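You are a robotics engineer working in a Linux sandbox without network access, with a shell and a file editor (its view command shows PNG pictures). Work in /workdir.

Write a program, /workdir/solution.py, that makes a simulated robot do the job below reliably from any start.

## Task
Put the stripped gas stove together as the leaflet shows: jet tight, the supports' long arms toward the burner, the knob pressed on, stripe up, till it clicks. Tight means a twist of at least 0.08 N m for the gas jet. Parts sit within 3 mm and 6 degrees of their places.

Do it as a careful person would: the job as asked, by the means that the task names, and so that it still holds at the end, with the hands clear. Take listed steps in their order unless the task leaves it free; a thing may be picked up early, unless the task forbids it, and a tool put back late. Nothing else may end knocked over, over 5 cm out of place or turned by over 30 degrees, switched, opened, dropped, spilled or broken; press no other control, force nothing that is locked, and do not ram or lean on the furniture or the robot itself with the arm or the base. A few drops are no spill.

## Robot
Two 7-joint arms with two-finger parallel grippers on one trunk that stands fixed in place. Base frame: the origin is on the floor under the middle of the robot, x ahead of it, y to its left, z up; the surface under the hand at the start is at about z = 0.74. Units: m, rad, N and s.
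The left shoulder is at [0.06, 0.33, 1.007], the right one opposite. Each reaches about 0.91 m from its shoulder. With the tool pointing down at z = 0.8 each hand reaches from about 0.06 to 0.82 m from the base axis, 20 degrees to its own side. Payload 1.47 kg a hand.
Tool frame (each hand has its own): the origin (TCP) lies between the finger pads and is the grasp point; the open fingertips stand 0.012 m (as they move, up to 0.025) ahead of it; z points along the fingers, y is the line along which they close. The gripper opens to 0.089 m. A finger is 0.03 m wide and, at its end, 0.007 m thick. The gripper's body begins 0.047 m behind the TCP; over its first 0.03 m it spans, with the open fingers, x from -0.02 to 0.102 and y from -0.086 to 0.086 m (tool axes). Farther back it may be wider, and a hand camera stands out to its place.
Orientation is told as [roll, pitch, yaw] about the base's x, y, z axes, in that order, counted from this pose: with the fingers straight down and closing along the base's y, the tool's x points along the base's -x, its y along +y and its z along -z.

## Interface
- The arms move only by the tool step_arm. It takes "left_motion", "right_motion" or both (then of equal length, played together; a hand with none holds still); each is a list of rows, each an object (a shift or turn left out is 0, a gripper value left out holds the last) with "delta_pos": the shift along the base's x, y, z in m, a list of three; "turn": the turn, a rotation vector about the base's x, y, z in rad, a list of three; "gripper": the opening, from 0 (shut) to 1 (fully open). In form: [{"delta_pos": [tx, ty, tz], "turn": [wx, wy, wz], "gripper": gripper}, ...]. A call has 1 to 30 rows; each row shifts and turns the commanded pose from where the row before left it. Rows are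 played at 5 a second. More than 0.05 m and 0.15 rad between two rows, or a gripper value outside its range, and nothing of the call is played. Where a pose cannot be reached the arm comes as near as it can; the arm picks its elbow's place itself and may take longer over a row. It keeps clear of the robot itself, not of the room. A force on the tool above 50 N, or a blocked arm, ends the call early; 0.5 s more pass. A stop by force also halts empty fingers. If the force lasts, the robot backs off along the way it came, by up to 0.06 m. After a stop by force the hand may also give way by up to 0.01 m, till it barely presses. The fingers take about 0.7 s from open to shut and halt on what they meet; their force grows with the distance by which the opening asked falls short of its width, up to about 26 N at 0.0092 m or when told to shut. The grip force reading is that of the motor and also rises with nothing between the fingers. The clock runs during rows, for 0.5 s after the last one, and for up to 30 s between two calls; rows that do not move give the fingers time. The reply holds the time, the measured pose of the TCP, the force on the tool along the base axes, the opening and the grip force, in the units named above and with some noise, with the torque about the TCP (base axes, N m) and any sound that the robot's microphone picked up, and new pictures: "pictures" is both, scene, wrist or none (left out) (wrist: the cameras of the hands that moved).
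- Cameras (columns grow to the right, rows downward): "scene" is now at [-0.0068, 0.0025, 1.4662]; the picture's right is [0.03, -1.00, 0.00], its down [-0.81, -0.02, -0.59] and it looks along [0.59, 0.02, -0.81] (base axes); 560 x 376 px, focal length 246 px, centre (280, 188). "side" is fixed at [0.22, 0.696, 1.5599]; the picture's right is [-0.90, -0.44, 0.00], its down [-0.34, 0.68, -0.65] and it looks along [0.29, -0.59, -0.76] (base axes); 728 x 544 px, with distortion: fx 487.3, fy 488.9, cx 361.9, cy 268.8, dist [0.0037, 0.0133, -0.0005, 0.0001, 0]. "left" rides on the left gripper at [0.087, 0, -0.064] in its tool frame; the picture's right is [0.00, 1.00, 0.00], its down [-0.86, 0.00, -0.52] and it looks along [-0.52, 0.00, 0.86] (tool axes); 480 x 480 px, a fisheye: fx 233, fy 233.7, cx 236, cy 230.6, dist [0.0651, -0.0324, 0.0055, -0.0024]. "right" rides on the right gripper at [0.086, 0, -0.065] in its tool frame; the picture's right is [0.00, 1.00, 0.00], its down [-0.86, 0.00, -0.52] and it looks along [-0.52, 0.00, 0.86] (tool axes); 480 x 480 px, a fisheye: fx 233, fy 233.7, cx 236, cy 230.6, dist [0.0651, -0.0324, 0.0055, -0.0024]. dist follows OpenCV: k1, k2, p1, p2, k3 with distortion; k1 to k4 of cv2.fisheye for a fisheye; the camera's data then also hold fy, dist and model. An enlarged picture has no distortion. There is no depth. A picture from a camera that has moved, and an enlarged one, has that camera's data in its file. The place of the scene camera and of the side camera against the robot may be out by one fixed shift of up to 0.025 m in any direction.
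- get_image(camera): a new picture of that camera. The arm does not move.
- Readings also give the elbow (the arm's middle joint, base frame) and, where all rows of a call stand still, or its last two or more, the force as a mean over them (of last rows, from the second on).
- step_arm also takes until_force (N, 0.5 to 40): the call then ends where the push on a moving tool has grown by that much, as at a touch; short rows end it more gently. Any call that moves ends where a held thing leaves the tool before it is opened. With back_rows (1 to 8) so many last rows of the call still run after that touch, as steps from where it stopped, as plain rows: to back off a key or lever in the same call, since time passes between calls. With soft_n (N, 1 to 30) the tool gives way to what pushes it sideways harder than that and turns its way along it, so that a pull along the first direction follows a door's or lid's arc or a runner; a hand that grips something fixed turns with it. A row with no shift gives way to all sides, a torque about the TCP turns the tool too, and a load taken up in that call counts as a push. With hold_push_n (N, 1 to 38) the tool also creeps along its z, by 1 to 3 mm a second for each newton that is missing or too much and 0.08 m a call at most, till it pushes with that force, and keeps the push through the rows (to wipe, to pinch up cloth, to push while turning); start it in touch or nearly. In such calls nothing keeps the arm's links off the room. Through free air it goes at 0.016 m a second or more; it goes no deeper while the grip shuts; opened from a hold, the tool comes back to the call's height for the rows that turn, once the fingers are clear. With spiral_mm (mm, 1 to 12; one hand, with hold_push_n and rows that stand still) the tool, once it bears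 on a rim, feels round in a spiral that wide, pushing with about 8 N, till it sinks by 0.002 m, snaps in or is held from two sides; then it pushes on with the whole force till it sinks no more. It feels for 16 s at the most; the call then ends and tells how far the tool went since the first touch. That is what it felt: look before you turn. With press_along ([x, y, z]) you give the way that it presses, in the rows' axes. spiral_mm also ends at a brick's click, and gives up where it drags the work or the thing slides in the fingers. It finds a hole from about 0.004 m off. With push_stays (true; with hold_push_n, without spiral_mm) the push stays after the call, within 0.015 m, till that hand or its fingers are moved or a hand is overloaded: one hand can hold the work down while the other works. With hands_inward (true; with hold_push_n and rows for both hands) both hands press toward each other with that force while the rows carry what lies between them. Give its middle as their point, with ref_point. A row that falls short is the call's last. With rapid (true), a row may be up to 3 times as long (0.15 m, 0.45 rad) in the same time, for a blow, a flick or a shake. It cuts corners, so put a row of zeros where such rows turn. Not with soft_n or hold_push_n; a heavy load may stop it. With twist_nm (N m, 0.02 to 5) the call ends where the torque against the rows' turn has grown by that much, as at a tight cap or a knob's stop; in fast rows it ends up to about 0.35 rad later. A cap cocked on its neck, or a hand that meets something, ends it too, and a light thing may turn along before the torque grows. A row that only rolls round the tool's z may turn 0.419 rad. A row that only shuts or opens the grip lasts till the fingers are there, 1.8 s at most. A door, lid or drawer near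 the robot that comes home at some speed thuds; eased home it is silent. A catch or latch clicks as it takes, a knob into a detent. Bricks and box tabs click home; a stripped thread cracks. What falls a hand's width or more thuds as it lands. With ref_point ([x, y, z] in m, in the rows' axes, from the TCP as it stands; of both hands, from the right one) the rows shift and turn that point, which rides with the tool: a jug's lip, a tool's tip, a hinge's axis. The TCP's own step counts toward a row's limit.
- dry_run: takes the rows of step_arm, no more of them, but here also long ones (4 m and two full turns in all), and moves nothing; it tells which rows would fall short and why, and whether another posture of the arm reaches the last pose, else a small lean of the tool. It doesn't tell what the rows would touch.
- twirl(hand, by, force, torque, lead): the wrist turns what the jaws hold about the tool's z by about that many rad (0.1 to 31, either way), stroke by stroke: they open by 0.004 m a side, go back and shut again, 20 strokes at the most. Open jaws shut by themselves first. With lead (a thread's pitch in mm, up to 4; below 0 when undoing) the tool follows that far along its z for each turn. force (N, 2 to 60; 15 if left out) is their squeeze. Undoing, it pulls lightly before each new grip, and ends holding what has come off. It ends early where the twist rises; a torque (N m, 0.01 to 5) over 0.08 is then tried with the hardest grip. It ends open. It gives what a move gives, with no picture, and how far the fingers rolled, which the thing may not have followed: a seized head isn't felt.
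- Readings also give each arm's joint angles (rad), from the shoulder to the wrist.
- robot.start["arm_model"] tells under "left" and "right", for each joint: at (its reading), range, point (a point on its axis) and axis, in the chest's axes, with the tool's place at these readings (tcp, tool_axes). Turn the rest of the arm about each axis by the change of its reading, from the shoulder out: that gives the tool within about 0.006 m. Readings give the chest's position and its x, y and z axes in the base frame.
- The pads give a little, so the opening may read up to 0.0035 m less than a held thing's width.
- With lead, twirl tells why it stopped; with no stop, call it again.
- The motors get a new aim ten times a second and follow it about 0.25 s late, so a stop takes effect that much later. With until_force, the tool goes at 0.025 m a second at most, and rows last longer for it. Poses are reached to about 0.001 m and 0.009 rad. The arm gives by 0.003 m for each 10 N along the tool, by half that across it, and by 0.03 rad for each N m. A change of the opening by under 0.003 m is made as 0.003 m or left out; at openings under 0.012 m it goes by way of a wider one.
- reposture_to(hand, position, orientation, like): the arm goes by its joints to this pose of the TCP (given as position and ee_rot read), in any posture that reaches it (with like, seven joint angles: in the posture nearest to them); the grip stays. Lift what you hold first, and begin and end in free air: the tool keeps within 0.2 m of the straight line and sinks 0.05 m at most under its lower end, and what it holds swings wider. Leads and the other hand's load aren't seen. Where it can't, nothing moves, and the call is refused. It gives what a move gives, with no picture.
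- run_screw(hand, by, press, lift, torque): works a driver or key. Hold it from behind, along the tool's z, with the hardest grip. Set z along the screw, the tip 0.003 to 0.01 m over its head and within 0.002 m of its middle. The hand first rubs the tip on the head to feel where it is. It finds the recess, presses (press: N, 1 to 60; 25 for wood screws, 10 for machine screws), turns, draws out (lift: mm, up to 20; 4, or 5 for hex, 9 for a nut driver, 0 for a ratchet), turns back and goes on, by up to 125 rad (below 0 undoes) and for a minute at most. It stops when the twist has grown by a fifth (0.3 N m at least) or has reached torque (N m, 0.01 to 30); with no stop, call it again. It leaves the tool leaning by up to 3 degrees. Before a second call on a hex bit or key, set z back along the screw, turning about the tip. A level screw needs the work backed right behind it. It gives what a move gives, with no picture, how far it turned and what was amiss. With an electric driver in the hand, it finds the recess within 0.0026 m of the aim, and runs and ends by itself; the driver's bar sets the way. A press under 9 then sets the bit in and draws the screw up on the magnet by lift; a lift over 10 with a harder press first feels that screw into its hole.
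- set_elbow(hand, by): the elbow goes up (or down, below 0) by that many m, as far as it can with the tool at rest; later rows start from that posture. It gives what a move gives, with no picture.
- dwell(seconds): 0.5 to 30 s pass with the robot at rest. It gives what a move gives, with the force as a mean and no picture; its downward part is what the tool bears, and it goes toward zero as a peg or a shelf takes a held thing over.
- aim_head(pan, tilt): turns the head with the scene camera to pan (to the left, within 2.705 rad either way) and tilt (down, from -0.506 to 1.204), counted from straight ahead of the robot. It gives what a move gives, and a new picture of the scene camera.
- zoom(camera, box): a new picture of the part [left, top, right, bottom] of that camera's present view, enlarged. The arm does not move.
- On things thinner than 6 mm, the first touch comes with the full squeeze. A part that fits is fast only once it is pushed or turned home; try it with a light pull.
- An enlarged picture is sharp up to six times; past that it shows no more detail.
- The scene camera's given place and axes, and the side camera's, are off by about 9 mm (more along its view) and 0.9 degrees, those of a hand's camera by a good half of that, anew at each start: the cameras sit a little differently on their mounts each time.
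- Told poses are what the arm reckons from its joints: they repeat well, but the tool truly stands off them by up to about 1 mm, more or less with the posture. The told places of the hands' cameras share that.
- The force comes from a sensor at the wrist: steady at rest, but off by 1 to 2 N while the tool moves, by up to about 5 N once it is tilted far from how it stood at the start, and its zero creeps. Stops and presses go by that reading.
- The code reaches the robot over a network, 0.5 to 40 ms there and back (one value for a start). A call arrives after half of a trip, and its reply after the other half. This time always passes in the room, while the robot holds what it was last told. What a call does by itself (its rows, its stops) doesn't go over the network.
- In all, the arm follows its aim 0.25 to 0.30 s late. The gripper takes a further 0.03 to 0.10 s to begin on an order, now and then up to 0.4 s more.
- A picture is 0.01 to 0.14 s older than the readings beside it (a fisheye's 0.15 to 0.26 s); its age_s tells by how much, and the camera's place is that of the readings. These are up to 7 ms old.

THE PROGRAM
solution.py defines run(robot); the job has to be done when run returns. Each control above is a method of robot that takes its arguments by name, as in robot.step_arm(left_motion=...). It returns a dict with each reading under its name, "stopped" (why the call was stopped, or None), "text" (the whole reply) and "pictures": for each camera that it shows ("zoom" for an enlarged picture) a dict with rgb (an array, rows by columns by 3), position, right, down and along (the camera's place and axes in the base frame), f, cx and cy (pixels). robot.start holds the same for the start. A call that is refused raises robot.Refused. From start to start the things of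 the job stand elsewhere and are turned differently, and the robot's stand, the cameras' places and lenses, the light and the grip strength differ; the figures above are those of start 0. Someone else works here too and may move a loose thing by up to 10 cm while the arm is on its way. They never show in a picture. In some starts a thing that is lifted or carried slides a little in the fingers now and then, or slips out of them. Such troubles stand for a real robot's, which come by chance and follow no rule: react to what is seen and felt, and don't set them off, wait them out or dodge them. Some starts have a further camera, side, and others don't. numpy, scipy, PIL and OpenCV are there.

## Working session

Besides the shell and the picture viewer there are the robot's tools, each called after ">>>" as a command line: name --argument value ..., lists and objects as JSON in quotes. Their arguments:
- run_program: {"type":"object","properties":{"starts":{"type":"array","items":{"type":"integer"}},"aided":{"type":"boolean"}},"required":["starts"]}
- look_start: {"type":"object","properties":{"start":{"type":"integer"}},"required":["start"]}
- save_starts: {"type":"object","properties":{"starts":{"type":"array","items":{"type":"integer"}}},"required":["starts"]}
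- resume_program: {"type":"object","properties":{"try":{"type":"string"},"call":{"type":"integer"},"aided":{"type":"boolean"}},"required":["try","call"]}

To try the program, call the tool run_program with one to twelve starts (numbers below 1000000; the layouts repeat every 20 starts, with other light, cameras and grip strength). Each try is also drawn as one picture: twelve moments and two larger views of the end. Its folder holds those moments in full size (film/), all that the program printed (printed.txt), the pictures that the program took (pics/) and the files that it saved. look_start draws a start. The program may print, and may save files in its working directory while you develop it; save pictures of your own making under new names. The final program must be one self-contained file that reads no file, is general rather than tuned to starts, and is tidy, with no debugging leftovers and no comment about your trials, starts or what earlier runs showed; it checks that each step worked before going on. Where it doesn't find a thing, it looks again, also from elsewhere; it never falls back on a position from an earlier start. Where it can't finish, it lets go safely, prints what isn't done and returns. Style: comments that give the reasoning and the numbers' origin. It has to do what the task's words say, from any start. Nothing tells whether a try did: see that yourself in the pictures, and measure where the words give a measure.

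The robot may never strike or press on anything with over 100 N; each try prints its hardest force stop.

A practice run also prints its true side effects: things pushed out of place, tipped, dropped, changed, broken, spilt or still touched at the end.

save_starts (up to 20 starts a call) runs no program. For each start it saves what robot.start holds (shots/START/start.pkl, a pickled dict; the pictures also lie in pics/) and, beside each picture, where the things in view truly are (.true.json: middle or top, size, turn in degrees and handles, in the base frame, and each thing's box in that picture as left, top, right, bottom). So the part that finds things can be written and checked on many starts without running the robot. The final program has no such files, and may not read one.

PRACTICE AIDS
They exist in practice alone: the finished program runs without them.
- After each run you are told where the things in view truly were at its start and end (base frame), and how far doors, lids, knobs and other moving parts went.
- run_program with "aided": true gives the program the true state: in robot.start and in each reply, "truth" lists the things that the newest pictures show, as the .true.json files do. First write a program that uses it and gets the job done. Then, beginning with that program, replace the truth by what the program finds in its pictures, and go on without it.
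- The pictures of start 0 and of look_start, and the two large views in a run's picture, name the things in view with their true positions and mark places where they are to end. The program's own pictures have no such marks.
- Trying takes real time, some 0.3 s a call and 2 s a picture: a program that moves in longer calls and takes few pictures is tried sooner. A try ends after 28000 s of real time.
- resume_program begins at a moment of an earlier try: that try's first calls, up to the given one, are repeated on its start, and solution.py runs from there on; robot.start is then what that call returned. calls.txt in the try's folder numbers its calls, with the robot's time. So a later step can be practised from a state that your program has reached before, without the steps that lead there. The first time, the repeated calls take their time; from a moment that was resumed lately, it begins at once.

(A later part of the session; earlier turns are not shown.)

```bash
cd /workdir && cat src/b2_parts.py src/b3_fallen.py src/c_arm.py
```

```text
# ---------------------------------------------------------------------------
# The things. Sizes are in mm, measured in close pictures from several sides. Each
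# frame has z up from the thing's foot; the stove's lies under the stud, with x toward
# the canister bay and the front panel toward -y.
# ---------------------------------------------------------------------------

TABLE = 0.74
TRAY = 8 * MM  # the thickness of the wooden board, rack and rest that small parts stand on
FACE_FRONT = turn(X * math.pi / 2)  # lays a shape's z axis along -y


def circle(radius, z, count):
    return [(radius * math.cos(a), radius * math.sin(a), z) for a in (np.arange(count) + 0.5) * math.tau / count]


def mirrored(*points):
    return sorted({(i * x, j * y, z) for x, y, z in points for i in (-1, 1) for j in (-1, 1)})


class Kind:
    """A sort of thing: its looks, its bulk, the height at which it stands, how many
    ways round it is the same (0: it is round), and how many its colours alone can't tell apart."""

    def __init__(self, shape, blocks, height=0.0, ways=1, guises=1):
        self.shape, self.blocks, self.height, self.ways, self.guises = shape, blocks, height, ways, guises
        self.colour = next(iter(shape.spots))  # its own colour is named first

    @cached_property
    def balls(self):
        return np.vstack([block.balls(max(6 * MM, block.half.max() / 5)) for block in self.blocks])

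    @cached_property
    def core(self):
        """Points well inside it."""
        return np.vstack([(block.balls(block.half.max())[:, :3] + block.pose[:3, 3]) / 2 for block in self.blocks])

    def turned(self, pose, by):
        """The pose turned about the thing's middle, by a rotation vector in its own axes."""
        return pose @ shift(*self.shape.middle) @ turn(by) @ shift(*-self.shape.middle)

    def turns(self, slack, guises=1):
        """Turns to try in a search: as far as the slack goes at its rim, in steps of 3 mm there."""
        if self.ways == 0:
            return [np.eye(4)]
        step = min(0.1, 3 * MM / self.shape.radius)
        count = min(math.ceil(slack / (3 * MM)), math.ceil(0.4 / step))
        return [turn(Z * (math.tau * i / guises + step * k)) for i in range(guises) for k in range(-count, count + 1)]


STOVE_WALLS = [Block((-147, -103), (-131, 131), (0, 78)), Block((103, 121), (-131, 131), (0, 78)),
               Block((-147, 121), (103, 131), (0, 78)), Block((-147, 121), (-131, -103), (0, 78)),
               Block((185.4, 188.4), (-131, 131), (0, 78)),
               Block((121, 188), (123, 131), (0, 78)), Block((121, 188), (-131, -123), (0, 78))]
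BURNER_SEAT = [line(*[(14 * math.sin(a), 14 * math.cos(a), 30.1) for a in np.arange(7) * math.pi / 3]),
               ring(6.5, 40.0, x=41), ring(10.25, 41.1, x=41)]
BAY_RIM = [rectangle((121, 185.4), (-123, 123), 77.8), line((188.3, -130, 77.8), (188.3, 130, 77.8))]
STOVE = Kind(
    Shape([rectangle((-103, 103), (-103, 103), 77.8)] + BAY_RIM + BURNER_SEAT, STOVE_WALLS,
          spots={"brass": circle(6, 30, 4), "grey": circle(32, 18, 6) + circle(58, 18, 8),
                 "gold": [(x, y, 78) for x in (-120, -60, 0, 60, 112) for y in (-116, 116)]
                 + [(x, y, 78) for x in (-120, 112) for y in (-60, 0, 60)]}),
    # The floors of its well and its bay are 2 mm low, like the table; then the boss, the socket and the lock lever.
    STOVE_WALLS + [Block((-147, 121), (-131, 131), (0, 20)), Block((121, 188), (-131, 131), (0, 12)), cylinder(13, (0, 28)),
                   cylinder(10.3, (0, 41.5), x=41), Block((96, 117), (-146, -130), (54, 66))], guises=4)

JET = Kind(
    Shape([ring(4, 18), ring(8, 13.9), ring(8, 10.7), ring(8, 1), ring(4, 0)], [cylinder(6, (0, 16))],
          [cylinder(8, (1, 13.9)), cylinder(4, (13.9, 18), flare=1)],
          spots={"brass": circle(3, 17, 5), "bench": circle(17, 9, 8)}),
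    [cylinder(8, (0, 18))], TRAY, ways=0)

IGNITER = Kind(
    Shape([ring(3.5, 58), ring(6, 55), ring(4, 0)], [cylinder(6, (2.5, 20)), cylinder(4, (0, 58))],
          [cylinder(6, (20, 55)), cylinder(0.8, (58, 61.5)), cylinder(0.8, (61.5, 65))],  # only the wire tells its ends apart
          spots={"white": [(0, 0, z) for z in (26, 33, 40, 47, 54)], "brown": circle(11, 8, 6)}),
    [cylinder(6, (0, 65))], TRAY, ways=0)

SLOTS = [turn(Z * (k + 0.5) * math.pi / 2) @ shift(90.8 * MM, 0, 2 * MM) for k in range(4)]
SLOT_EDGES = np.vstack([rectangle((-16.7, 16.7), (-6.6, 6.6), 13.3),
                        line((-13, -3.7, 13.3), (13, -3.7, 13.3)), line((-13, 3.7, 13.3), (13, 3.7, 13.3))])
PAN_WALLS = [Block((-110, 110), (98.5, 110), (22, 27)).at(turn(Z * k * math.pi / 2)) for k in range(4)]
PAN = Kind(
    Shape([rectangle((-110, 110), (-110, 110), 27), ring(25.6, 15.6), ring(20, 15.6), ring(18, 13.5), ring(8.4, 0.6, x=41)]
          + [placed(slot, SLOT_EDGES) for slot in SLOTS], PAN_WALLS + [cylinder(25.6, (0, 13))],
          spots={"black": circle(60, 2, 8) + mirrored((103, 0, 27), (0, 103, 27), (103, 103, 27), (103, 50, 27), (50, 103, 27)),
                 "bench": [(41 + x, y, 0) for x, y, _ in circle(3, 0, 4)] + mirrored((122, 60, 27), (60, 122, 27))}),
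    PAN_WALLS + [Block((-95, 95), (-95, 95), (0, 2)), cylinder(25.6, (0, 15.6))]
    + [Block((-17, 17), (-7, 7), (0, 13.5)).at(slot) for slot in SLOTS], guises=4)

CUP = Kind(
    Shape([ring(27.5, 50.9), ring(25, 50.9), ring(8.6, 44.4), ring(28, 39.7), ring(14, 0)],
          [cylinder(27.8, (39.7, 44.4))], [cylinder(14, (0, 39.7)), cylinder(28, (39.7, 44.4))],
          spots={"grey": circle(15, 47, 6) + circle(23, 50, 8), "black": [(0, 0, 44)], "bench": circle(38, 46, 10)}),
    [cylinder(28, (39, 51)), cylinder(14, (0, 39))], ways=0)

CROWN = Kind(
    Shape([ring(28.9, 16), ring(19.5, 16), ring(29, 10.8), ring(29, 6.2), ring(22.7, 0), ring(19.5, 0)],
          [cylinder(23, (0, 6))], [cylinder(29, (6, 16))],
          spots={"brass": circle(24, 15, 14), "bench": circle(7, 8, 4) + circle(38, 10, 8)}),
    [cylinder(29, (6, 16)), cylinder(23, (0, 6))], TRAY, ways=0)

CAP = Kind(
    Shape([ring(29.5, 13.8), ring(29.5, 5.8), ring(17.5, 0)], [cylinder(17.5, (0, 6))], [cylinder(29.5, (5.8, 13.8))],
          spots={"black": circle(10, 16, 4) + circle(24, 14, 10), "bench": circle(38, 10, 14)}),
    [cylinder(29.5, (6, 17)), cylinder(17.5, (0, 6))], ways=0)

# A support's frame is under the middle of its tang, with the long arm toward -x.
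SUPPORT_PROFILE = ((-12.8, 0), (-12.8, 34.1), (-45.9, 43.2), (-45.9, 48.6), (25.3, 48.6), (28.2, 54.6),
                   (31.8, 54.6), (31.8, 41), (12.8, 34.1), (12.8, 0), (-12.8, 0))
SUPPORT = Kind(
    Shape([line(*[(x, y, z) for x, z in SUPPORT_PROFILE]) for y in (-1.9, 1.9)]
          + [line((x, -1.9, z), (x, 1.9, z)) for x, z in SUPPORT_PROFILE[2:8]],
          [Block((-45.9, 31.8), (-1.9, 1.9), (43.2, 48.6)), Block((-12.8, 12.8), (-1.9, 1.9), (0, 45)),
           Block((-29, 24), (-1.9, 1.9), (38.6, 45)), Block((28.2, 31.8), (-1.9, 1.9), (41, 54.6))],
          spots={"black": [(0, 0, 8), (-6, 0, 20), (6, 0, 20), (0, 0, 32), (-20, 0, 43), (0, 0, 43), (20, 0, 43), (-36, 0, 45)]}),
    [Block((-46, 32), (-2, 2), (38, 49)), Block((-13, 13), (-2, 2), (0, 40)), Block((26, 32), (-2, 2), (48, 55))],
    TRAY, guises=2)
RACK_SLOTS = [shift(0, y * MM, TRAY) for y in (-60, -20, 20, 60)]
RACK = Kind(
    Shape([rectangle((-35, 35), (-77.6, 77.6), 7.2)]  # its base; then each slot's cheeks and its support's top
          + [placed(slot, line((-x, side * y, z), (x, side * y, z))) for slot in RACK_SLOTS for side in (-1, 1)
             for x, y, z in ((20, 10.5, 13.4), (25, 1.9, 48.6))],
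          spots={"brown": circle(5, 12, 3) + mirrored((27, 0, 8), (27, 40, 8), (27, 72, 8), (0, 40, 8), (0, 73, 8)),
                 "wood": mirrored((46, 0, 4), (46, 40, 4), (46, 75, 4), (0, 90, 4), (25, 90, 4))}),
    [Block((-35, 35), (-78, 78), (0, 7))]
    + [Block((-20, 20), (3 * side, 10 * side), (0, 13)).at(slot) for slot in RACK_SLOTS for side in (-1, 1)], ways=2)

COVER = Kind(
    Shape([rectangle((-34.9, 34.9), (-130.1, 130.1), 9.9), rectangle((-6.85, 6.85), (-27.8, 27.8), 23.4),
           rectangle((-6.7, 6.7), (-27.4, 27.4), 9.9)],
          [Block((-6.5, 6.5), (-27.3, 27.3), (9, 23.4)), Block((-34, 34), (-129, 129), (8, 9.9))],
          spots={"black": [(0, y, 22) for y in (0, -10, 10, -22, 22)],
                 "gold": mirrored((22, 0, 10), (22, 25, 10), (0, 45, 10), (22, 70, 10), (22, 115, 10))}),
    [Block((-35, 35), (-130, 130), (0, 10)), Block((-7, 7), (-28, 28), (10, 25))], ways=2)

# The knob's frame is on its axis, in its back face; the bar with the stripe is toward -y.
KNOB = Kind(
    Shape([placed(FACE_FRONT, np.vstack(
        [ring(19.9, 0), ring(5, 0), ring(19.9, 16), ring(18, 18), rectangle((-1.4, 1.4), (2.8, 16.4), 29.3),
         line((-1.4, 18.9, 19.9), (1.4, 18.9, 19.9), (1.4, 18.9, 26.6), (-1.4, 18.9, 26.6), (-1.4, 18.9, 19.9))]
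        + [line((x, 16.4, 19), (x, 16.4, 27)) for x in (-4.6, 4.6)]
        + [rectangle((-4.2, 4.2), (-18.2, 18.2), 28.4)]))],
          [Block((-4.5, 4.5), (-28.5, -17), (-17, 17))], [cylinder(19.9, (0, 16)).at(FACE_FRONT)],
          spots={"black": [(x, -8, z) for x, z in ((0, 15), (-10, 10), (10, 10), (0, 5))] + [(0, -24, 5)],
                 "brown": [(x, y, -20) for x in (-26, 26) for y in (-28, -9, 10)],
                 "wood": [(x, y - 9, -24) for x, y, _ in mirrored((42, 0, 0), (42, 25, 0), (20, 38, 0))]}),
    [cylinder(20, (0, 18)).at(FACE_FRONT), Block((-5, 5), (-29.3, -18), (-18, 18))], TRAY + 20 * MM, guises=2)
STRIPE = Shape([line((0, -29.3, 3), (0, -29.3, 16.4)), line((0, -20, 18.9), (0, -26.6, 18.9))], KNOB.blocks[:1] + KNOB.shape.solids)


def stripe_up(pose, views, before):
    """Of the knob's two ways round, the one in which the pictures show its stripe
    brighter than the bar on both sides of it; where they can't tell, the one it had before."""
    def votes(pose):
        count = -0.1 * gap(pose, before)[1]
        for view in views:
            spots = STRIPE.outline(pose, view.eye)[:, :3]
            spots = spots[view.shows(apply(pose, spots))]
            pixels = view.project(apply(pose, spots + 3.3 * MM * np.array([[0 * X], [X], [-X]])))
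            columns, rows = np.clip(np.rint(pixels), 0, view.size - 1).astype(int).T
            light = view.rgb[rows, columns].sum(2)
            count += np.where(light[:, 0] > 1.3 * light[:, 1:].max(1), 1, -0.3).sum()
        return count

    return max((pose, pose @ turn(Y * math.pi)), key=votes)


# A leaflet is a 420 x 323 mm card that leans back at 55 degrees; its frame is on its lower edge.
LEAN = turn(X * math.radians(55))
LEAFLET = Kind(
    Shape([placed(LEAN, rectangle((-210, 210), (0, 323), 0))],
          spots={"white": apply(LEAN, [(x, 7, 0) for x in (0, -50, 50, -100, 100, -150, 150, -195, 195)]
                                + [(x, y, 0) for x in (-205, 205) for y in (50, 110, 170, 230, 300)]),
                 "bench": [(x, -12, 0) for x in (-200, -120, -40, 40, 120, 200)]
                 + [(x, y, 0) for x in (-228, 228) for y in (0, 15)]}),
    [Block((-210, 210), (0, 323), (-10, 0)).at(LEAN), Block((-210, 210), (100, 193), (0, 140))])


# ---------------------------------------------------------------------------
# Recognising a part that has fallen: its outline in every attitude is slid over
# one picture, and two more pictures tell how far off it is and which match is true.
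# ---------------------------------------------------------------------------

SPOT = 85 * MM  # how far from the middle of those pictures it may lie


def sightings(kind, view, likeness, depth):
    """For each attitude, the score and the pose of its best match at that depth."""
    shape = kind.shape
    cell = shape.radius / 14  # the turns below move its rim by at most a cell or two
    scale = depth / view.focal / cell
    layers = [np.maximum(0, 1 - (distance * scale / 1.7) ** 2) for distance in view.edge_distance] + [likeness]
    layers = [cv2.resize(np.maximum(layer, 0.4 * ~view.valid), None, fx=scale, fy=scale, interpolation=cv2.INTER_AREA)
              for layer in layers]
    size = len(layers[0]) - 24
    windows = np.lib.stride_tricks.sliding_window_view(
        np.pad(np.rint(np.array(layers) * 6).astype(np.uint8), ((0, 0), (5, 5), (5, 5))), (size, size), (1, 2))
    if kind.ways == 0:
        sides = [(math.sin(a), 0, math.cos(a)) for a in np.linspace(0, math.pi, 17)]
    else:  # evenly spread by the golden angle
        sides = [(math.sqrt(1 - z * z) * math.cos(2.4 * k), math.sqrt(1 - z * z) * math.sin(2.4 * k), z)
                 for k, z in enumerate(np.linspace(-1, 1, 160))]
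    for side in sides:
        attitude = inverse(facing(-np.array(side), shape.middle))
        edges = placed(attitude, shape.outline(attitude, -Z * depth))
        if cv2.contourArea(cv2.convexHull(edges[:, :2].astype(np.float32))) < 0.45 * shape.radius ** 2:
            continue  # edge on, it would match any line; another picture shows its face
        edges = edges[np.linspace(0, len(edges) - 1, 40).astype(int)]
        points = np.vstack([edges[:, :3], apply(attitude, shape.spots[kind.colour])])
        cells = (points[:, 0] + 1j * points[:, 1]) / (1 + points[:, 2] / depth) / cell
        for roll in np.arange(36) * math.tau / 36:
            at = np.clip(np.rint((cells * np.exp(1j * roll)).view(float)).astype(int).reshape(-1, 2) + 17, 0, 34)
            bearing = np.rint((np.arctan2(edges[:, 4], edges[:, 3]) + roll) * 12 / math.pi + 6).astype(int) % 12
            score = windows[bearing, at[:40, 1], at[:40, 0]].sum(0, dtype=np.uint8) / 240
            score *= 3 + windows[12, at[40:, 1], at[40:, 0]].sum(0, dtype=np.uint8) / (6 * len(at[40:]))
            row, column = np.unravel_index(score.argmax(), score.shape)
            ray = view.rays((np.array([column, row]) + 12.5) / scale - 0.5)
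            swing = np.cross(view.camera[:3, 2], unit(ray))
            pose = frame(origin=view.eye + ray * depth) @ turn(swing) @ frame(view.camera[:3, :3]) @ turn(Z * roll) @ attitude
            if kind is not PAN or pose[2, 2] > 0.8:  # the pan is too wide to turn over
                yield score[row, column], pose


def recognise(thing, views, blocks):
    """The evidence for the thing's likeliest pose, and that pose. Each bit of outline that
    is found counts for it, each that is missing against it: bare wood comes to about zero."""
    kind, shape, eye = thing.kind, thing.kind.shape, views[0].eye
    colours = [likenesses(view)[kind.colour] for view in views]
    middle = frame(origin=shape.middle)

    def possible(pose):
        """It neither floats nor lies within another thing (but for a spigot in its socket)."""
        distances = np.min([block.distance(apply(pose, kind.core)) for block in blocks], 0)
        return (distances < 0).mean() < 0.6 and clearance(carried([pose], kind.balls), blocks).min() < 15 * MM

    def fitted(pose):
        for reach in (shape.radius / 5, 2 * MM):
            pose = refine(shape, pose, views, [5 * MM] * 3 + [0.2] * 3, reach)[0]
        evidence, spots = 0.0, apply(pose, shape.spots[kind.colour])
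        for view, colour in zip(views, colours):
            # The arm's error differs from picture to picture, by 1 or 2 mm at this distance.
            share = refine(shape, pose, [view], [1.5 * MM] * 2 + [0.1 * MM] + [0.002] * 3, 2 * MM)[1]
            columns, rows = view.project(spots[view.shows(spots)]).astype(int).T
            share *= min(1, 0.75 + 0.5 * np.mean([0, *colour[rows, columns]]))  # glare may bleach its colour
            evidence += (share - 0.3) * view.shows(apply(pose, shape.outline(pose, view.eye)[:, :3])).sum()
        evidence *= possible(pose) / len(shape.edges)
        evidence *= 0.6 ** sum(apart(kind, pose, doubt) < shape.radius / 2 for doubt in thing.doubts)
        DEBUG.append([(evidence,share,pose)])
        return evidence, pose

    def swept(pose, way):
        """The best match along that line, between the table and 120 mm above it."""
        offsets = (TABLE + np.arange(0, 0.12, 1.5 * MM) - (pose @ middle)[2, 3])[:, None] * way / way[2]
        scores = edge_scores(shape, pose, offsets, views, max(2 * MM, shape.radius / 14))
        return scores.max(), moved(pose, offsets[scores.argmax()])

    first = operator.itemgetter(0)
    found = [swept(pose, (pose @ middle)[:3, 3] - view.eye) for view, colour in zip(views, colours)
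             for _, pose in sorted(sightings(kind, view, colour, view.eye[2] - TABLE - 0.035), key=first)[-150:]]
    # Often it has only been jogged, or has dropped straight down.
    tries = [] if thing.pose is None else [thing.pose, swept(thing.pose, Z)[1]]
    for _, pose in sorted(found, key=first, reverse=True):
        near = sum(gap(pose @ middle, other @ middle)[0] < shape.radius for other in tries)
        if len(tries) < 30 and near < 12 and all(apart(kind, pose, other) > shape.radius / 4 for other in tries) and possible(pose):
            tries.append(pose)
    if not tries:
        return 0.0, None
    # Turned over, a part may look much the same: a support differs only by the lengths of its arms.
    best = max(map(fitted, tries), key=first)
    flips = [kind.turned(best[1], axis * math.pi) for axis in (0 * X, X, Y, Z)] + [best[1] @ turn(Z * math.pi)]
    evidence, pose = max([best, *map(fitted, flips)], key=first)
    return evidence, stripe_up(pose, views, tries[0]) if kind is KNOB else pose


def apart(kind, a, b):
    """How far the rim of a thing moves from one pose to the other."""
    angle = angle_between(a[:3, 2], b[:3, 2]) if kind.ways == 0 else gap(a, b)[1]
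    return np.linalg.norm(apply(a, kind.shape.middle) - apply(b, kind.shape.middle)) + angle * kind.shape.radius


DEBUG = []


# ---------------------------------------------------------------------------
# One arm: its readings, its moves and its camera.
# ---------------------------------------------------------------------------

class Stuck(Exception):
    """The job can't be finished."""


class Lost(Stuck):
    """A part isn't where it should be; it can be looked for and taken anew."""


def strides(a, b):
    """The length of a move in mean rows of 30 mm or 0.09 rad; easing makes the longest 1.5 times that."""
    distance, angle = gap(a, b)
    return max(distance / (30 * MM), angle / 0.09)


def eased(rows):
    s = np.linspace(0, 1, 2 + int(rows))[1:]
    return s * s * (3 - 2 * s)


class Load:
    """A part in the fingers."""

    def __init__(self, thing, hold, pose, width, home):
        self.thing, self.hold, self.width = thing, hold, width
        self.pose = pose  # in the tool's frame
        self.home = home  # where it stood, if it can be put back there
        self.out = Z  # the way to draw it clear of where it is

    def blocks(self, tool):
        return [block.at(tool @ self.pose) for block in self.thing.kind.blocks]


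def hand_blocks(tool, opening):
    return [block.at(tool) for block in finger_blocks(opening) + BODY + [WRIST]]


class Arm:
    def __init__(self, robot, side):
        self.robot, self.side = robot, side
        self.chain = Chain(robot.start, side)
        self.lens = robot.start["pictures"][side]
        self.mount = MOUNT
        self.load = None
        self.aim, self.heard, self.zero = None, [], np.zeros(3)
        self.read(robot.start)

    def read(self, reply):
        def get(name):
            return np.array(reply[f"{self.side}_{name}"], float)

        self.pose = frame(Rotation.from_euler("xyz", get("ee_rot")).as_matrix(), get("position")) @ DOWN
        self.joints, self.opening = get("joint angles"), float(get("opening"))
        self.force, self.moment = get("wrist_force"), get("moment")
        self.reply = reply
        self.heard += [row for row in reply["text"].splitlines() if row.startswith("heard")]
        # Rows count from the commanded pose. After a stop that lies where the tool has come to rest.
        if self.aim is None or reply["stopped"]:
            self.aim = self.pose
        if self.load and (self.opening < self.load.width - 3 * MM or "left the tool" in reply["text"]):
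            raise Lost(f"the {self.unload().name} slipped from the fingers")
        return reply

    def unload(self):
        """The held part is the bench's again; it is taken to be where the hand has it."""
        load, self.load = self.load, None
        load.thing.pose, load.thing.doubts = self.pose @ load.pose, []
        return load.thing

    def play(self, poses, **options):
        """Go through these poses, one a row; returns why it was stopped, or None."""
        for first in range(0, len(poses), 30):
            aims = [self.aim, *poses[first:first + 30]]
            rows = [{"delta_pos": (b - a)[:3, 3].tolist(), "turn": turn_between(a, b).tolist()} for a, b in zip(aims, aims[1:])]
            reply = self.robot.step_arm(**{f"{self.side}_motion": rows}, **options)
            self.aim = aims[-1]
            if self.read(reply)["stopped"]:
                return reply["stopped"]
        return None

    def move(self, goal):
        """A straight move that eases in and out."""
        return self.play(between(self.aim, goal, eased(strides(self.aim, goal))))

    def follow(self, postures, goal=None):
        """Go through the poses of these closely spaced postures, easing in and out."""
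        poses = self.chain.forward(postures)[0]
        way = np.cumsum([0] + [strides(a, b) + 1e-6 for a, b in zip(poses, poses[1:])])
        at = eased(way[-1]) * way[-1]
        poses = list(self.chain.forward(np.transpose([np.interp(at, way, joint) for joint in postures.T]))[0])
        return self.play(poses if goal is None else poses[:-1] + [goal])

    def rest(self):
        self.read(self.robot.dwell(seconds=0.5))

    def settle(self):
        """Come to rest in free air. The joints' steps miss the aim by about 0.5 mm at random;
        going half way toward each reading keeps a lasting error from building up."""
        self.rest()
        self.aim, self.zero = between(self.aim, self.pose, [0.5])[0], self.force

    def grip(self, opening):
        self.read(self.robot.step_arm(**{f"{self.side}_motion": [{"gripper": float(np.clip(opening / OPEN, 0, 1))}]}))

    def reposture(self, goal, like):
        angles = Rotation.from_matrix((goal @ DOWN)[:3, :3]).as_euler("xyz")
        reply = self.robot.reposture_to(hand=self.side, position=goal[:3, 3].tolist(),
                                        orientation=angles.tolist(), like=[float(a) for a in like])
        self.aim = goal
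        self.read(reply)

    def press(self, goal, force, step=MM):
        """Creep toward the goal till the push has grown by that force; True at such a touch.
        A stop comes 0.25 s late, so 1 mm rows (5 mm/s) add only about 4 N."""
        start, way = self.aim, goal[:3, 3] - self.aim[:3, 3]
        rows = max(1, math.ceil(np.linalg.norm(way) / step))
        if not self.play(between(start, goal, np.linspace(0, 1, rows + 1)[1:]), until_force=force):
            return False
        self.aim = between(start, goal, [(self.pose[:3, 3] - start[:3, 3]) @ way / (way @ way)])[0]
        return True

    def lean(self, push):
        """One step toward pushing with that force, and with none across it; returns what is still missing.
        Joints and servos together give about 0.5 mm a newton, so 0.3 mm a newton can't overshoot."""
        self.play([moved(self.aim, 0.3 * MM * (push + self.force - self.zero))])
        self.rest()
        return np.linalg.norm(push + self.force - self.zero)

    def balls(self):
        """The hand and what it holds, in the tool's frame."""
        balls = hand_balls(self.opening)
        return balls if self.load is None else np.vstack([balls, carried([self.load.pose], self.load.thing.kind.balls)[0]])

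    def blocks(self):
        """The forearm, the hand and what it holds, for the other arm to keep clear of."""
        elbow, wrist = self.chain.forward(self.joints[None])[2][0, [3, 5]]
        forearm = cylinder(FOREARM / MM, (-60, np.linalg.norm(wrist - elbow) / MM + 60)).at(facing(wrist - elbow, elbow))
        return [forearm] + hand_blocks(self.pose, self.opening) + (self.load.blocks(self.pose) if self.load else [])

    def room(self, q, balls, blocks):
        """In each posture, the distance of the hand and the forearm from each block."""
        tool, _, joints = self.chain.forward(q)
        s = np.linspace(0, 1, 8)[:, None]
        forearm = joints[:, None, 3] * s + joints[:, None, 5] * (1 - s)
        forearm = np.concatenate([forearm, np.full((len(q), 8, 1), FOREARM)], 2)
        return np.minimum(clearance(carried(tool, balls), blocks), clearance(forearm, blocks))

    def costs(self, poses, balls, blocks):
        """How awkward each pose is: little room, a stretched arm, a swung elbow, the wrist near its stop."""
        q, reached = self.chain.solve(poses)
        costs = np.full(len(q), np.inf)
        if reached.any():
            q = q[reached]
            room = self.room(q, balls, blocks)
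            tight = (np.maximum(0, 1 - room / (12 * MM)) ** 2).sum(1) * 6
            posture = (np.maximum(0, 1.1 - q[:, 3]) / 0.2) ** 2 + (q[:, 2] / 0.2) ** 2
            posture += (np.maximum(0, np.abs(q[:, 6]) - 2.2) / 0.3) ** 2 + 0.02 * (q[:, 6] - self.joints[6]) ** 2
            costs[reached] = np.where(room.min(1) > 0.3 * MM, tight + posture, np.inf)
        return costs

    def cover(self, pose):
        """What of the hand stands in the camera's way with the tool at that pose."""
        return [block.at(pose) for block in finger_blocks(self.opening) + [PALM]]

    def zoom(self, box):
        return self.robot.zoom(camera=self.side, box=[int(edge) for edge in box])["pictures"]["zoom"]

    def look(self, point, radius, cover):
        """A picture of what lies within that radius of the point; None if that is out of view."""
        camera = self.pose @ self.mount
        local = apply(inverse(camera), point)
        if angle_between(local, Z) > 1.0:
            return None
        spread = radius / np.linalg.norm(local)
        half = max(40, round(self.lens["f"] * spread))  # a box of 80 px is as sharp as it gets
        if half > 110:
            along = unit(point - camera[:3, 3])
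            down = unit(np.cross(along, camera[:3, 0]))
            axes = np.array([np.cross(down, along), down, along]).T
            return self.wide_view(axes, 300, 2 * round(300 * min(1.2, 1.1 * spread)), cover)
        corner = np.clip(np.rint(fisheye_pixels(self.lens, local)) - half, 0, 480 - 2 * half)
        picture = self.zoom([*corner, *corner + 2 * half])
        return View(picture["rgb"], camera, picture["f"], (picture["cx"], picture["cy"]), cover)

    def wide_view(self, axes, focal, size, cover):
        picture = self.robot.get_image(camera=self.side)["pictures"][self.side]
        return straightened(picture, self.pose @ self.mount, axes, focal, size, cover)
```

```bash
cd /workdir && cat src/d_bench.py
```

```text
# ---------------------------------------------------------------------------
# The bench: where the things are, how they are found, and how a hand gets about.
# ---------------------------------------------------------------------------

class Thing:
    def __init__(self, name, kind):
        self.name, self.kind = name, kind
        self.pose = None  # not known yet, or in a hand
        self.score = 0.0  # how well it was recognised
        self.standing = True  # upright at its usual height; else it may lie anyhow
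        self.fitted = False  # whether it belongs to the assembled stove
        self.last = None  # where it was before it had to be looked for
        self.doubts = []  # poses in which it then seemed to lie, but didn't
        self.failed = []  # tool poses at which it couldn't be taken

    def blocks(self):
        return [] if self.pose is None else [block.at(self.pose) for block in self.kind.blocks]

    def middle(self):
        return apply(self.pose, self.kind.shape.middle)


NADIR = np.array([-Y, -X, -Z]).T
TOP = Block((0, 2000), (-2000, 2000), (-50, -2)).at(shift(z=TABLE))  # 2 mm low, so that it hides no thing's foot
# Where a hand stands to look over the bench, 75 mm above the leaflet's top. The first
# stations cover what the arms can reach; the others are for what those didn't show.
STATIONS = ((0.5, 0.16), (0.33, 0.46), (0.33, -0.17), (0.56, -0.15), (0.22, 0.38), (0.55, 0.42),
            (0.42, -0.38), (0.58, 0.0), (0.62, 0.24), (0.2, 0.55), (0.2, 0.0), (0.64, -0.3))
# How a pose may be out in its three shifts and turns; a standing thing's height only by the arm's own error.
STANDING = [5 * MM, 5 * MM, 0.5 * MM, 0.001, 0.001, 0.1]
LYING = [5 * MM] * 3 + [0.1] * 3
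FOUND = 0.45  # bare wood matches under a third of an outline, the right thing over half


def station(x, y):
    """The tool leans forward by the camera's own 30 degrees, so that it looks straight down."""
    return shift(np.clip(x, 0.2, 0.66), np.clip(y, -0.65, 0.65), 1.08) @ turn(-Y * math.pi / 6) @ turn(Z * math.pi) @ DOWN


def parked(side):
    return station(0.3, 0.5 if side == "left" else -0.45)


def raised(pose, height, shoulder, pull):
    """The pose lifted to that height and drawn in toward the shoulder."""
    inward = unit((shoulder - pose[:3, 3]) * [1, 1, 0])
    return moved(pose, Z * max(0, height - pose[2, 3]) + inward * pull)


def match(kind, pose, views, slack, standing=True, guises=1):
    """The thing's pose within slack of the given one, and the share of its outline that the views show."""
    if not views:
        return pose, 0.0
    shape, pixel = kind.shape, views[0].pixel(pose[:3, 3])
    reach = max(1.2 * MM, 3 * pixel)
    if not standing:
        axes = np.eye(3)[:3 if kind.ways else 2]  # a round thing keeps its turn about its own axis
        angle = min(0.15, 0.6 * slack / shape.radius)
        pose = search(shape, [kind.turned(pose, by) for by in grid(angle, angle, axes)], views, slack, slack / 3, (X, Y, Z))
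        # Started from several sides, the fit doesn't get caught on the wrong one of two close edges.
        starts = [moved(pose, sign * 2.5 * MM * axis) for axis in (X, Y, Z) for sign in (-1, 1)]
        starts += [kind.turned(pose, sign * 3 * MM / shape.radius * axis) for axis in axes for sign in (-1, 1)]
        return max((refine(shape, start, views, LYING, reach) for start in [pose] + starts), key=operator.itemgetter(1))
    fits, turns = [], kind.turns(slack, guises)
    for lift in (0, -1.5 * MM, 1.5 * MM):  # each arm errs by up to 1 mm, which shows from close by
        found = search(shape, [moved(pose, Z * lift) @ t for t in turns], views, slack, max(2 * pixel, slack / 8))
        found, share = refine(shape, found, views, STANDING, reach)
        fits.append((share - 0.1 * (lift != 0), found, share))
        if share > 0.65 or slack > 12 * MM:
            break
    return max(fits, key=operator.itemgetter(0))[1:]


class Bench:
    def __init__(self, robot):
        self.arms = {side: Arm(robot, side) for side in ("left", "right")}
        self.things = []
        self.fixtures = [TOP]

    def add(self, name, kind):
        self.things.append(Thing(name, kind))
        return self.things[-1]

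    def other(self, arm):
        return self.arms["left" if arm.side == "right" else "right"]

    def nearer(self, y):
        return self.arms["left" if y > 0 else "right"]

    def blocks(self, *but):
        return self.fixtures + [block for thing in self.things if thing not in but for block in thing.blocks()]

    def around(self, arm):
        """All that this arm has to keep clear of."""
        return self.blocks() + self.other(arm).blocks()

    # -- Getting about ------------------------------------------------------

    def wake(self):
        """Both arms go to the sides, elbows up, and each camera finds its true place on its hand."""
        for arm in (self.arms["right"], self.arms["left"]):
            arm.reposture(parked(arm.side), arm.chain.solve([parked(arm.side)])[0][0])
        for arm in self.arms.values():
            arm.grip(OPEN)
            pictures = [arm.zoom(box) for box in FINGER_BOXES]
            self.travel(arm, station(0.36, 0.3 if arm.side == "left" else -0.25))  # for another background
            arm.mount = find_mount(pictures + [arm.zoom(box) for box in FINGER_BOXES])

    def route(self, arm, goal):
        """Postures on a way to the goal that goes up, across and down, 20 mm clear of everything
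        that isn't nearer at an end. A load is carried as low as that allows; on a longer way an
        empty hand keeps above whatever may lie about unseen."""
        balls, blocks = arm.balls(), self.around(arm)
        hang = arm.pose[2, 3] - lowest(arm.pose, balls)
        least = 0 if arm.load or gap(arm.aim, goal)[0] < 0.1 else 0.13
        best = (-np.inf, None)
        for pull, over in itertools.product((0, 0.04, 0.12), (0, 0.05, 0.08, 0.105, 0.135, 0.2, 0.3)):
            corners = [raised(pose, TABLE + over + hang, arm.chain.shoulder, pull) for pose in (arm.aim, goal)]
            q, reached = arm.chain.solve([arm.aim, *corners, goal])
            if over >= least and reached[1:].all():
                legs = [np.linspace(a, b, 2 + int(np.abs(b - a).max() / 0.03)) for a, b in zip(q, q[1:])]
                room = arm.room(np.vstack(legs), balls, blocks)
                spare = (room.min(0) - np.minimum(20 * MM, room[[0, -1]].min(0) - 2 * MM)).min()
                if spare >= 0:
                    return legs
                if room.min() > MM:
                    best = max(best, (spare, legs), key=lambda entry: entry[0])
        if best[1] is None:
            raise Lost(f"the {arm.side} hand has no free way")
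        return best[1]

    def park(self, arm):
        if gap(arm.aim, parked(arm.side))[0] > 0.01:
            self.go(arm, parked(arm.side))

    def make_way(self, arm):
        """The other arm goes aside, unless it is holding something."""
        if not self.other(arm).load:
            self.park(self.other(arm))

    def travel(self, arm, goal):
        self.make_way(arm)
        self.go(arm, goal)

    def go(self, arm, goal):
        distance, angle = gap(arm.aim, goal)
        if distance < 0.03 and angle < 0.3:
            arm.move(goal)
        else:
            up, across, down = self.route(arm, goal)
            arm.follow(np.vstack([up, across]))
            # Along rows the arm picks its own elbow; up here there is room to set it back.
            if not arm.reply["stopped"] and np.abs(arm.joints - down[0]).max() > 0.35:
                arm.reposture(arm.chain.forward(down[:1])[0][0], down[0])
            if not arm.reply["stopped"]:
                arm.follow(down, goal)
        if not arm.reply["stopped"] and gap(arm.pose, goal)[0] > 3 * MM:
            arm.play([goal] * 5)  # near full stretch it falls behind its rows
        if arm.reply["stopped"] or gap(arm.pose, goal)[0] > 5 * MM:
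            arm.aim = arm.pose
            raise Lost(f"the {arm.side} hand didn't get there")
        arm.settle()

    def stand_over(self, x, y):
        """Bring the nearer hand to the station there, and return it."""
        arm = self.nearer(y)
        self.travel(arm, station(x, y))
        return arm

    # -- Seeing -------------------------------------------------------------

    def in_the_way(self, arm, thing):
        """What may hide the thing from this arm's camera. What a fallen thing lies on is taken
        8 mm lower, or a match that had sunk into it would lose the edges that could lift it out."""
        blocks = [block.at(shift(z=0 if thing.standing else -8 * MM)) for block in self.blocks(thing)]
        return arm.cover(arm.pose) + blocks + self.other(arm).cover(self.other(arm).pose)

    def pictures(self, arm, thing, pose, slack):
        """Views of the thing at about that pose: all of it, and the middle of a big one sharp."""
        shape, cover = thing.kind.shape, self.in_the_way(arm, thing)
        views = [arm.look(apply(pose, shape.middle), shape.radius + slack + 3 * MM, cover)]
        if thing.kind in (STOVE, PAN, COVER):
            views.append(arm.look(apply(pose, shape.middle * Z), 0.06, cover))
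        return [view for view in views if view is not None]

    def stereo(self, arm, thing, pose, tool):
        """Views from that pose of the tool and from 55 mm beside it: together they show
        heights, and the face of a plate that the fingers point at edge on."""
        self.make_way(arm)
        offsets = np.array(list(itertools.product((0, -30, 30), (-55, 55), (0, -30, -60)))) * MM
        beside = [tool @ shift(*offset) for offset in offsets]
        costs = arm.costs(beside, arm.balls(), self.around(arm)) + np.abs(offsets).sum(1) / (10 * MM)
        stops, views = [beside[costs.argmin()], tool] if costs.min() < np.inf else [tool], []
        for stop in stops[::-1] if tool is arm.aim else stops:
            self.travel(arm, stop)
            views += self.pictures(arm, thing, pose, 8 * MM)
        return views

    def scan(self, arm, wanted, least, tries):
        """Look for these standing things from where the hand is; each keeps its best match so far.
        Only where the colours are at least so likely is a sharp picture taken."""
        view = arm.wide_view(NADIR, 260, 760, arm.cover(arm.pose))
        likeness = likenesses(view)
        for index, thing in enumerate(wanted):
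            free = view.unhidden(view.cover + self.blocks(*wanted[index:])[len(self.fixtures):])
            for colour, pose in proposals(thing.kind, view, likeness, free, tries):
                if colour > max((thing.score + 0.12) ** 2, 0.85 if thing.kind is LEAFLET else least):
                    views = self.pictures(arm, thing, pose, 0.024)
                    pose, share = match(thing.kind, pose, views, 0.024, guises=thing.kind.guises)
                    if share > FOUND and share * colour ** 0.5 > thing.score:
                        thing.pose, thing.score = pose, share * colour ** 0.5
            for smaller in wanted[index + 1:]:
                if smaller.score and any(block.distance(smaller.middle()) < 0 for block in thing.blocks()):
                    smaller.pose, smaller.score = None, 0.0  # that was a piece of this one

    def survey(self):
        """Look from station after station till all things are recognised well. Once all the bench
        has been seen, a fair match will do, and colours that glare has bleached; at last any colour."""
        for stations, enough, least, tries in ((STATIONS[:4], 0.65, 0.5, 3), (STATIONS[4:], 0.45, 0.22, 3), (STATIONS, 0.2, 0.08, 10)):
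            for x, y in stations:
                missing = [thing for thing in self.things if thing.score < enough]
                if missing:
                    self.scan(self.stand_over(x, y), missing, least, tries)

    def measure(self, arm, thing, slack):
        """Correct a standing thing's pose from where the hand is; False where it isn't there."""
        pose, share = match(thing.kind, thing.pose, self.pictures(arm, thing, thing.pose, slack), slack)
        if share < FOUND:
            return False
        if thing.fitted:
            # The stove and what sits in it move as one. This also hands the
            # measuring arm's own error, up to 1 mm, on to all their places.
            change = pose @ inverse(thing.pose)
            for part in self.things:
                if part.fitted:
                    part.pose = change @ part.pose
        thing.pose = pose
        return True

    def vantage(self, arm, goal, thing):
        """A pose at or near the goal from which the camera sees much of the thing."""
        poses = [moved(goal, aside + Z * up) for up in (0, 0.05, 0.1) for aside in grid(0.08, 0.04)]
        shape, others, merits = thing.kind.shape, self.blocks(thing), []
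        for pose, cost in zip(poses, arm.costs(poses, arm.balls(), self.blocks())):
            camera = pose @ arm.mount
            points = apply(thing.pose, shape.outline(thing.pose, camera[:3, 3])[:, :3])
            seen = unit(apply(inverse(camera), points))[:, 2] > 0.6  # within 53 degrees of its axis
            for block in arm.cover(pose) + others:
                seen &= ~block.hides(camera[:3, 3], points, MM)
            ahead = angle_between(thing.middle() - camera[:3, 3], camera[:3, 2]) < 0.95
            merits.append(ahead * min(seen.mean(), 0.5) - gap(pose, goal)[0] - (cost > 20))
        return poses[np.argmax(merits)]

    def examine(self, thing, x, y):
        """The evidence for the likeliest pose of a thing that lies anyhow near that spot, and that pose."""
        arm, radius, views = self.nearer(y), thing.kind.shape.radius, []
        # Its twins and the leaflet's drawings would be mistaken for it.
        decoys = [block for other in self.things if other.kind in (thing.kind, LEAFLET) and other is not thing for block in other.blocks()]
        for back, aside in ((0.16, 0.13), (0.16, -0.13), (0.02, 0)):
            self.travel(arm, station(min(x, 0.72) - back, y + aside))
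            view = arm.look(np.array([x, y, TABLE + 0.03]), SPOT + radius, self.in_the_way(arm, thing))
            view.forget(arm.cover(arm.pose) + decoys, 2.2 * radius * view.focal / (view.eye[2] - TABLE - 0.06))
            views.insert(0, view)
        return recognise(thing, views, self.blocks(thing))

    def find(self, thing):
        """Look for a part that has fallen or been moved, in growing circles round its last place.
        A weak match gets a look of its own, and is only believed once the spots around have shown no better one."""
        if not thing.doubts:
            thing.last = np.array([0.5, 0.1, 0]) if thing.pose is None else thing.middle()
        thing.standing = thing.fitted = False
        spots = thing.last + sorted(grid(0.4, 1.5 * SPOT), key=np.linalg.norm)
        best = (0.0, None)
        for count, (x, y, _) in enumerate(spot for spot in spots if 0.2 < spot[0] < 0.95 and abs(spot[1]) < 0.7):
            evidence, pose = self.examine(thing, x, y)
            if 0.3 < evidence < 0.8:  # chance matches on other things' edges reach about 0.3
                thing.pose = pose
                evidence, pose = self.examine(thing, *thing.middle()[:2])
            best = max(best, (evidence, pose), key=operator.itemgetter(0))
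            if best[0] > max(0.36, 0.6 - 0.05 * count):
                thing.pose = best[1]
                return
        thing.pose = None
        raise Stuck(f"the {thing.name} isn't to be found")
```

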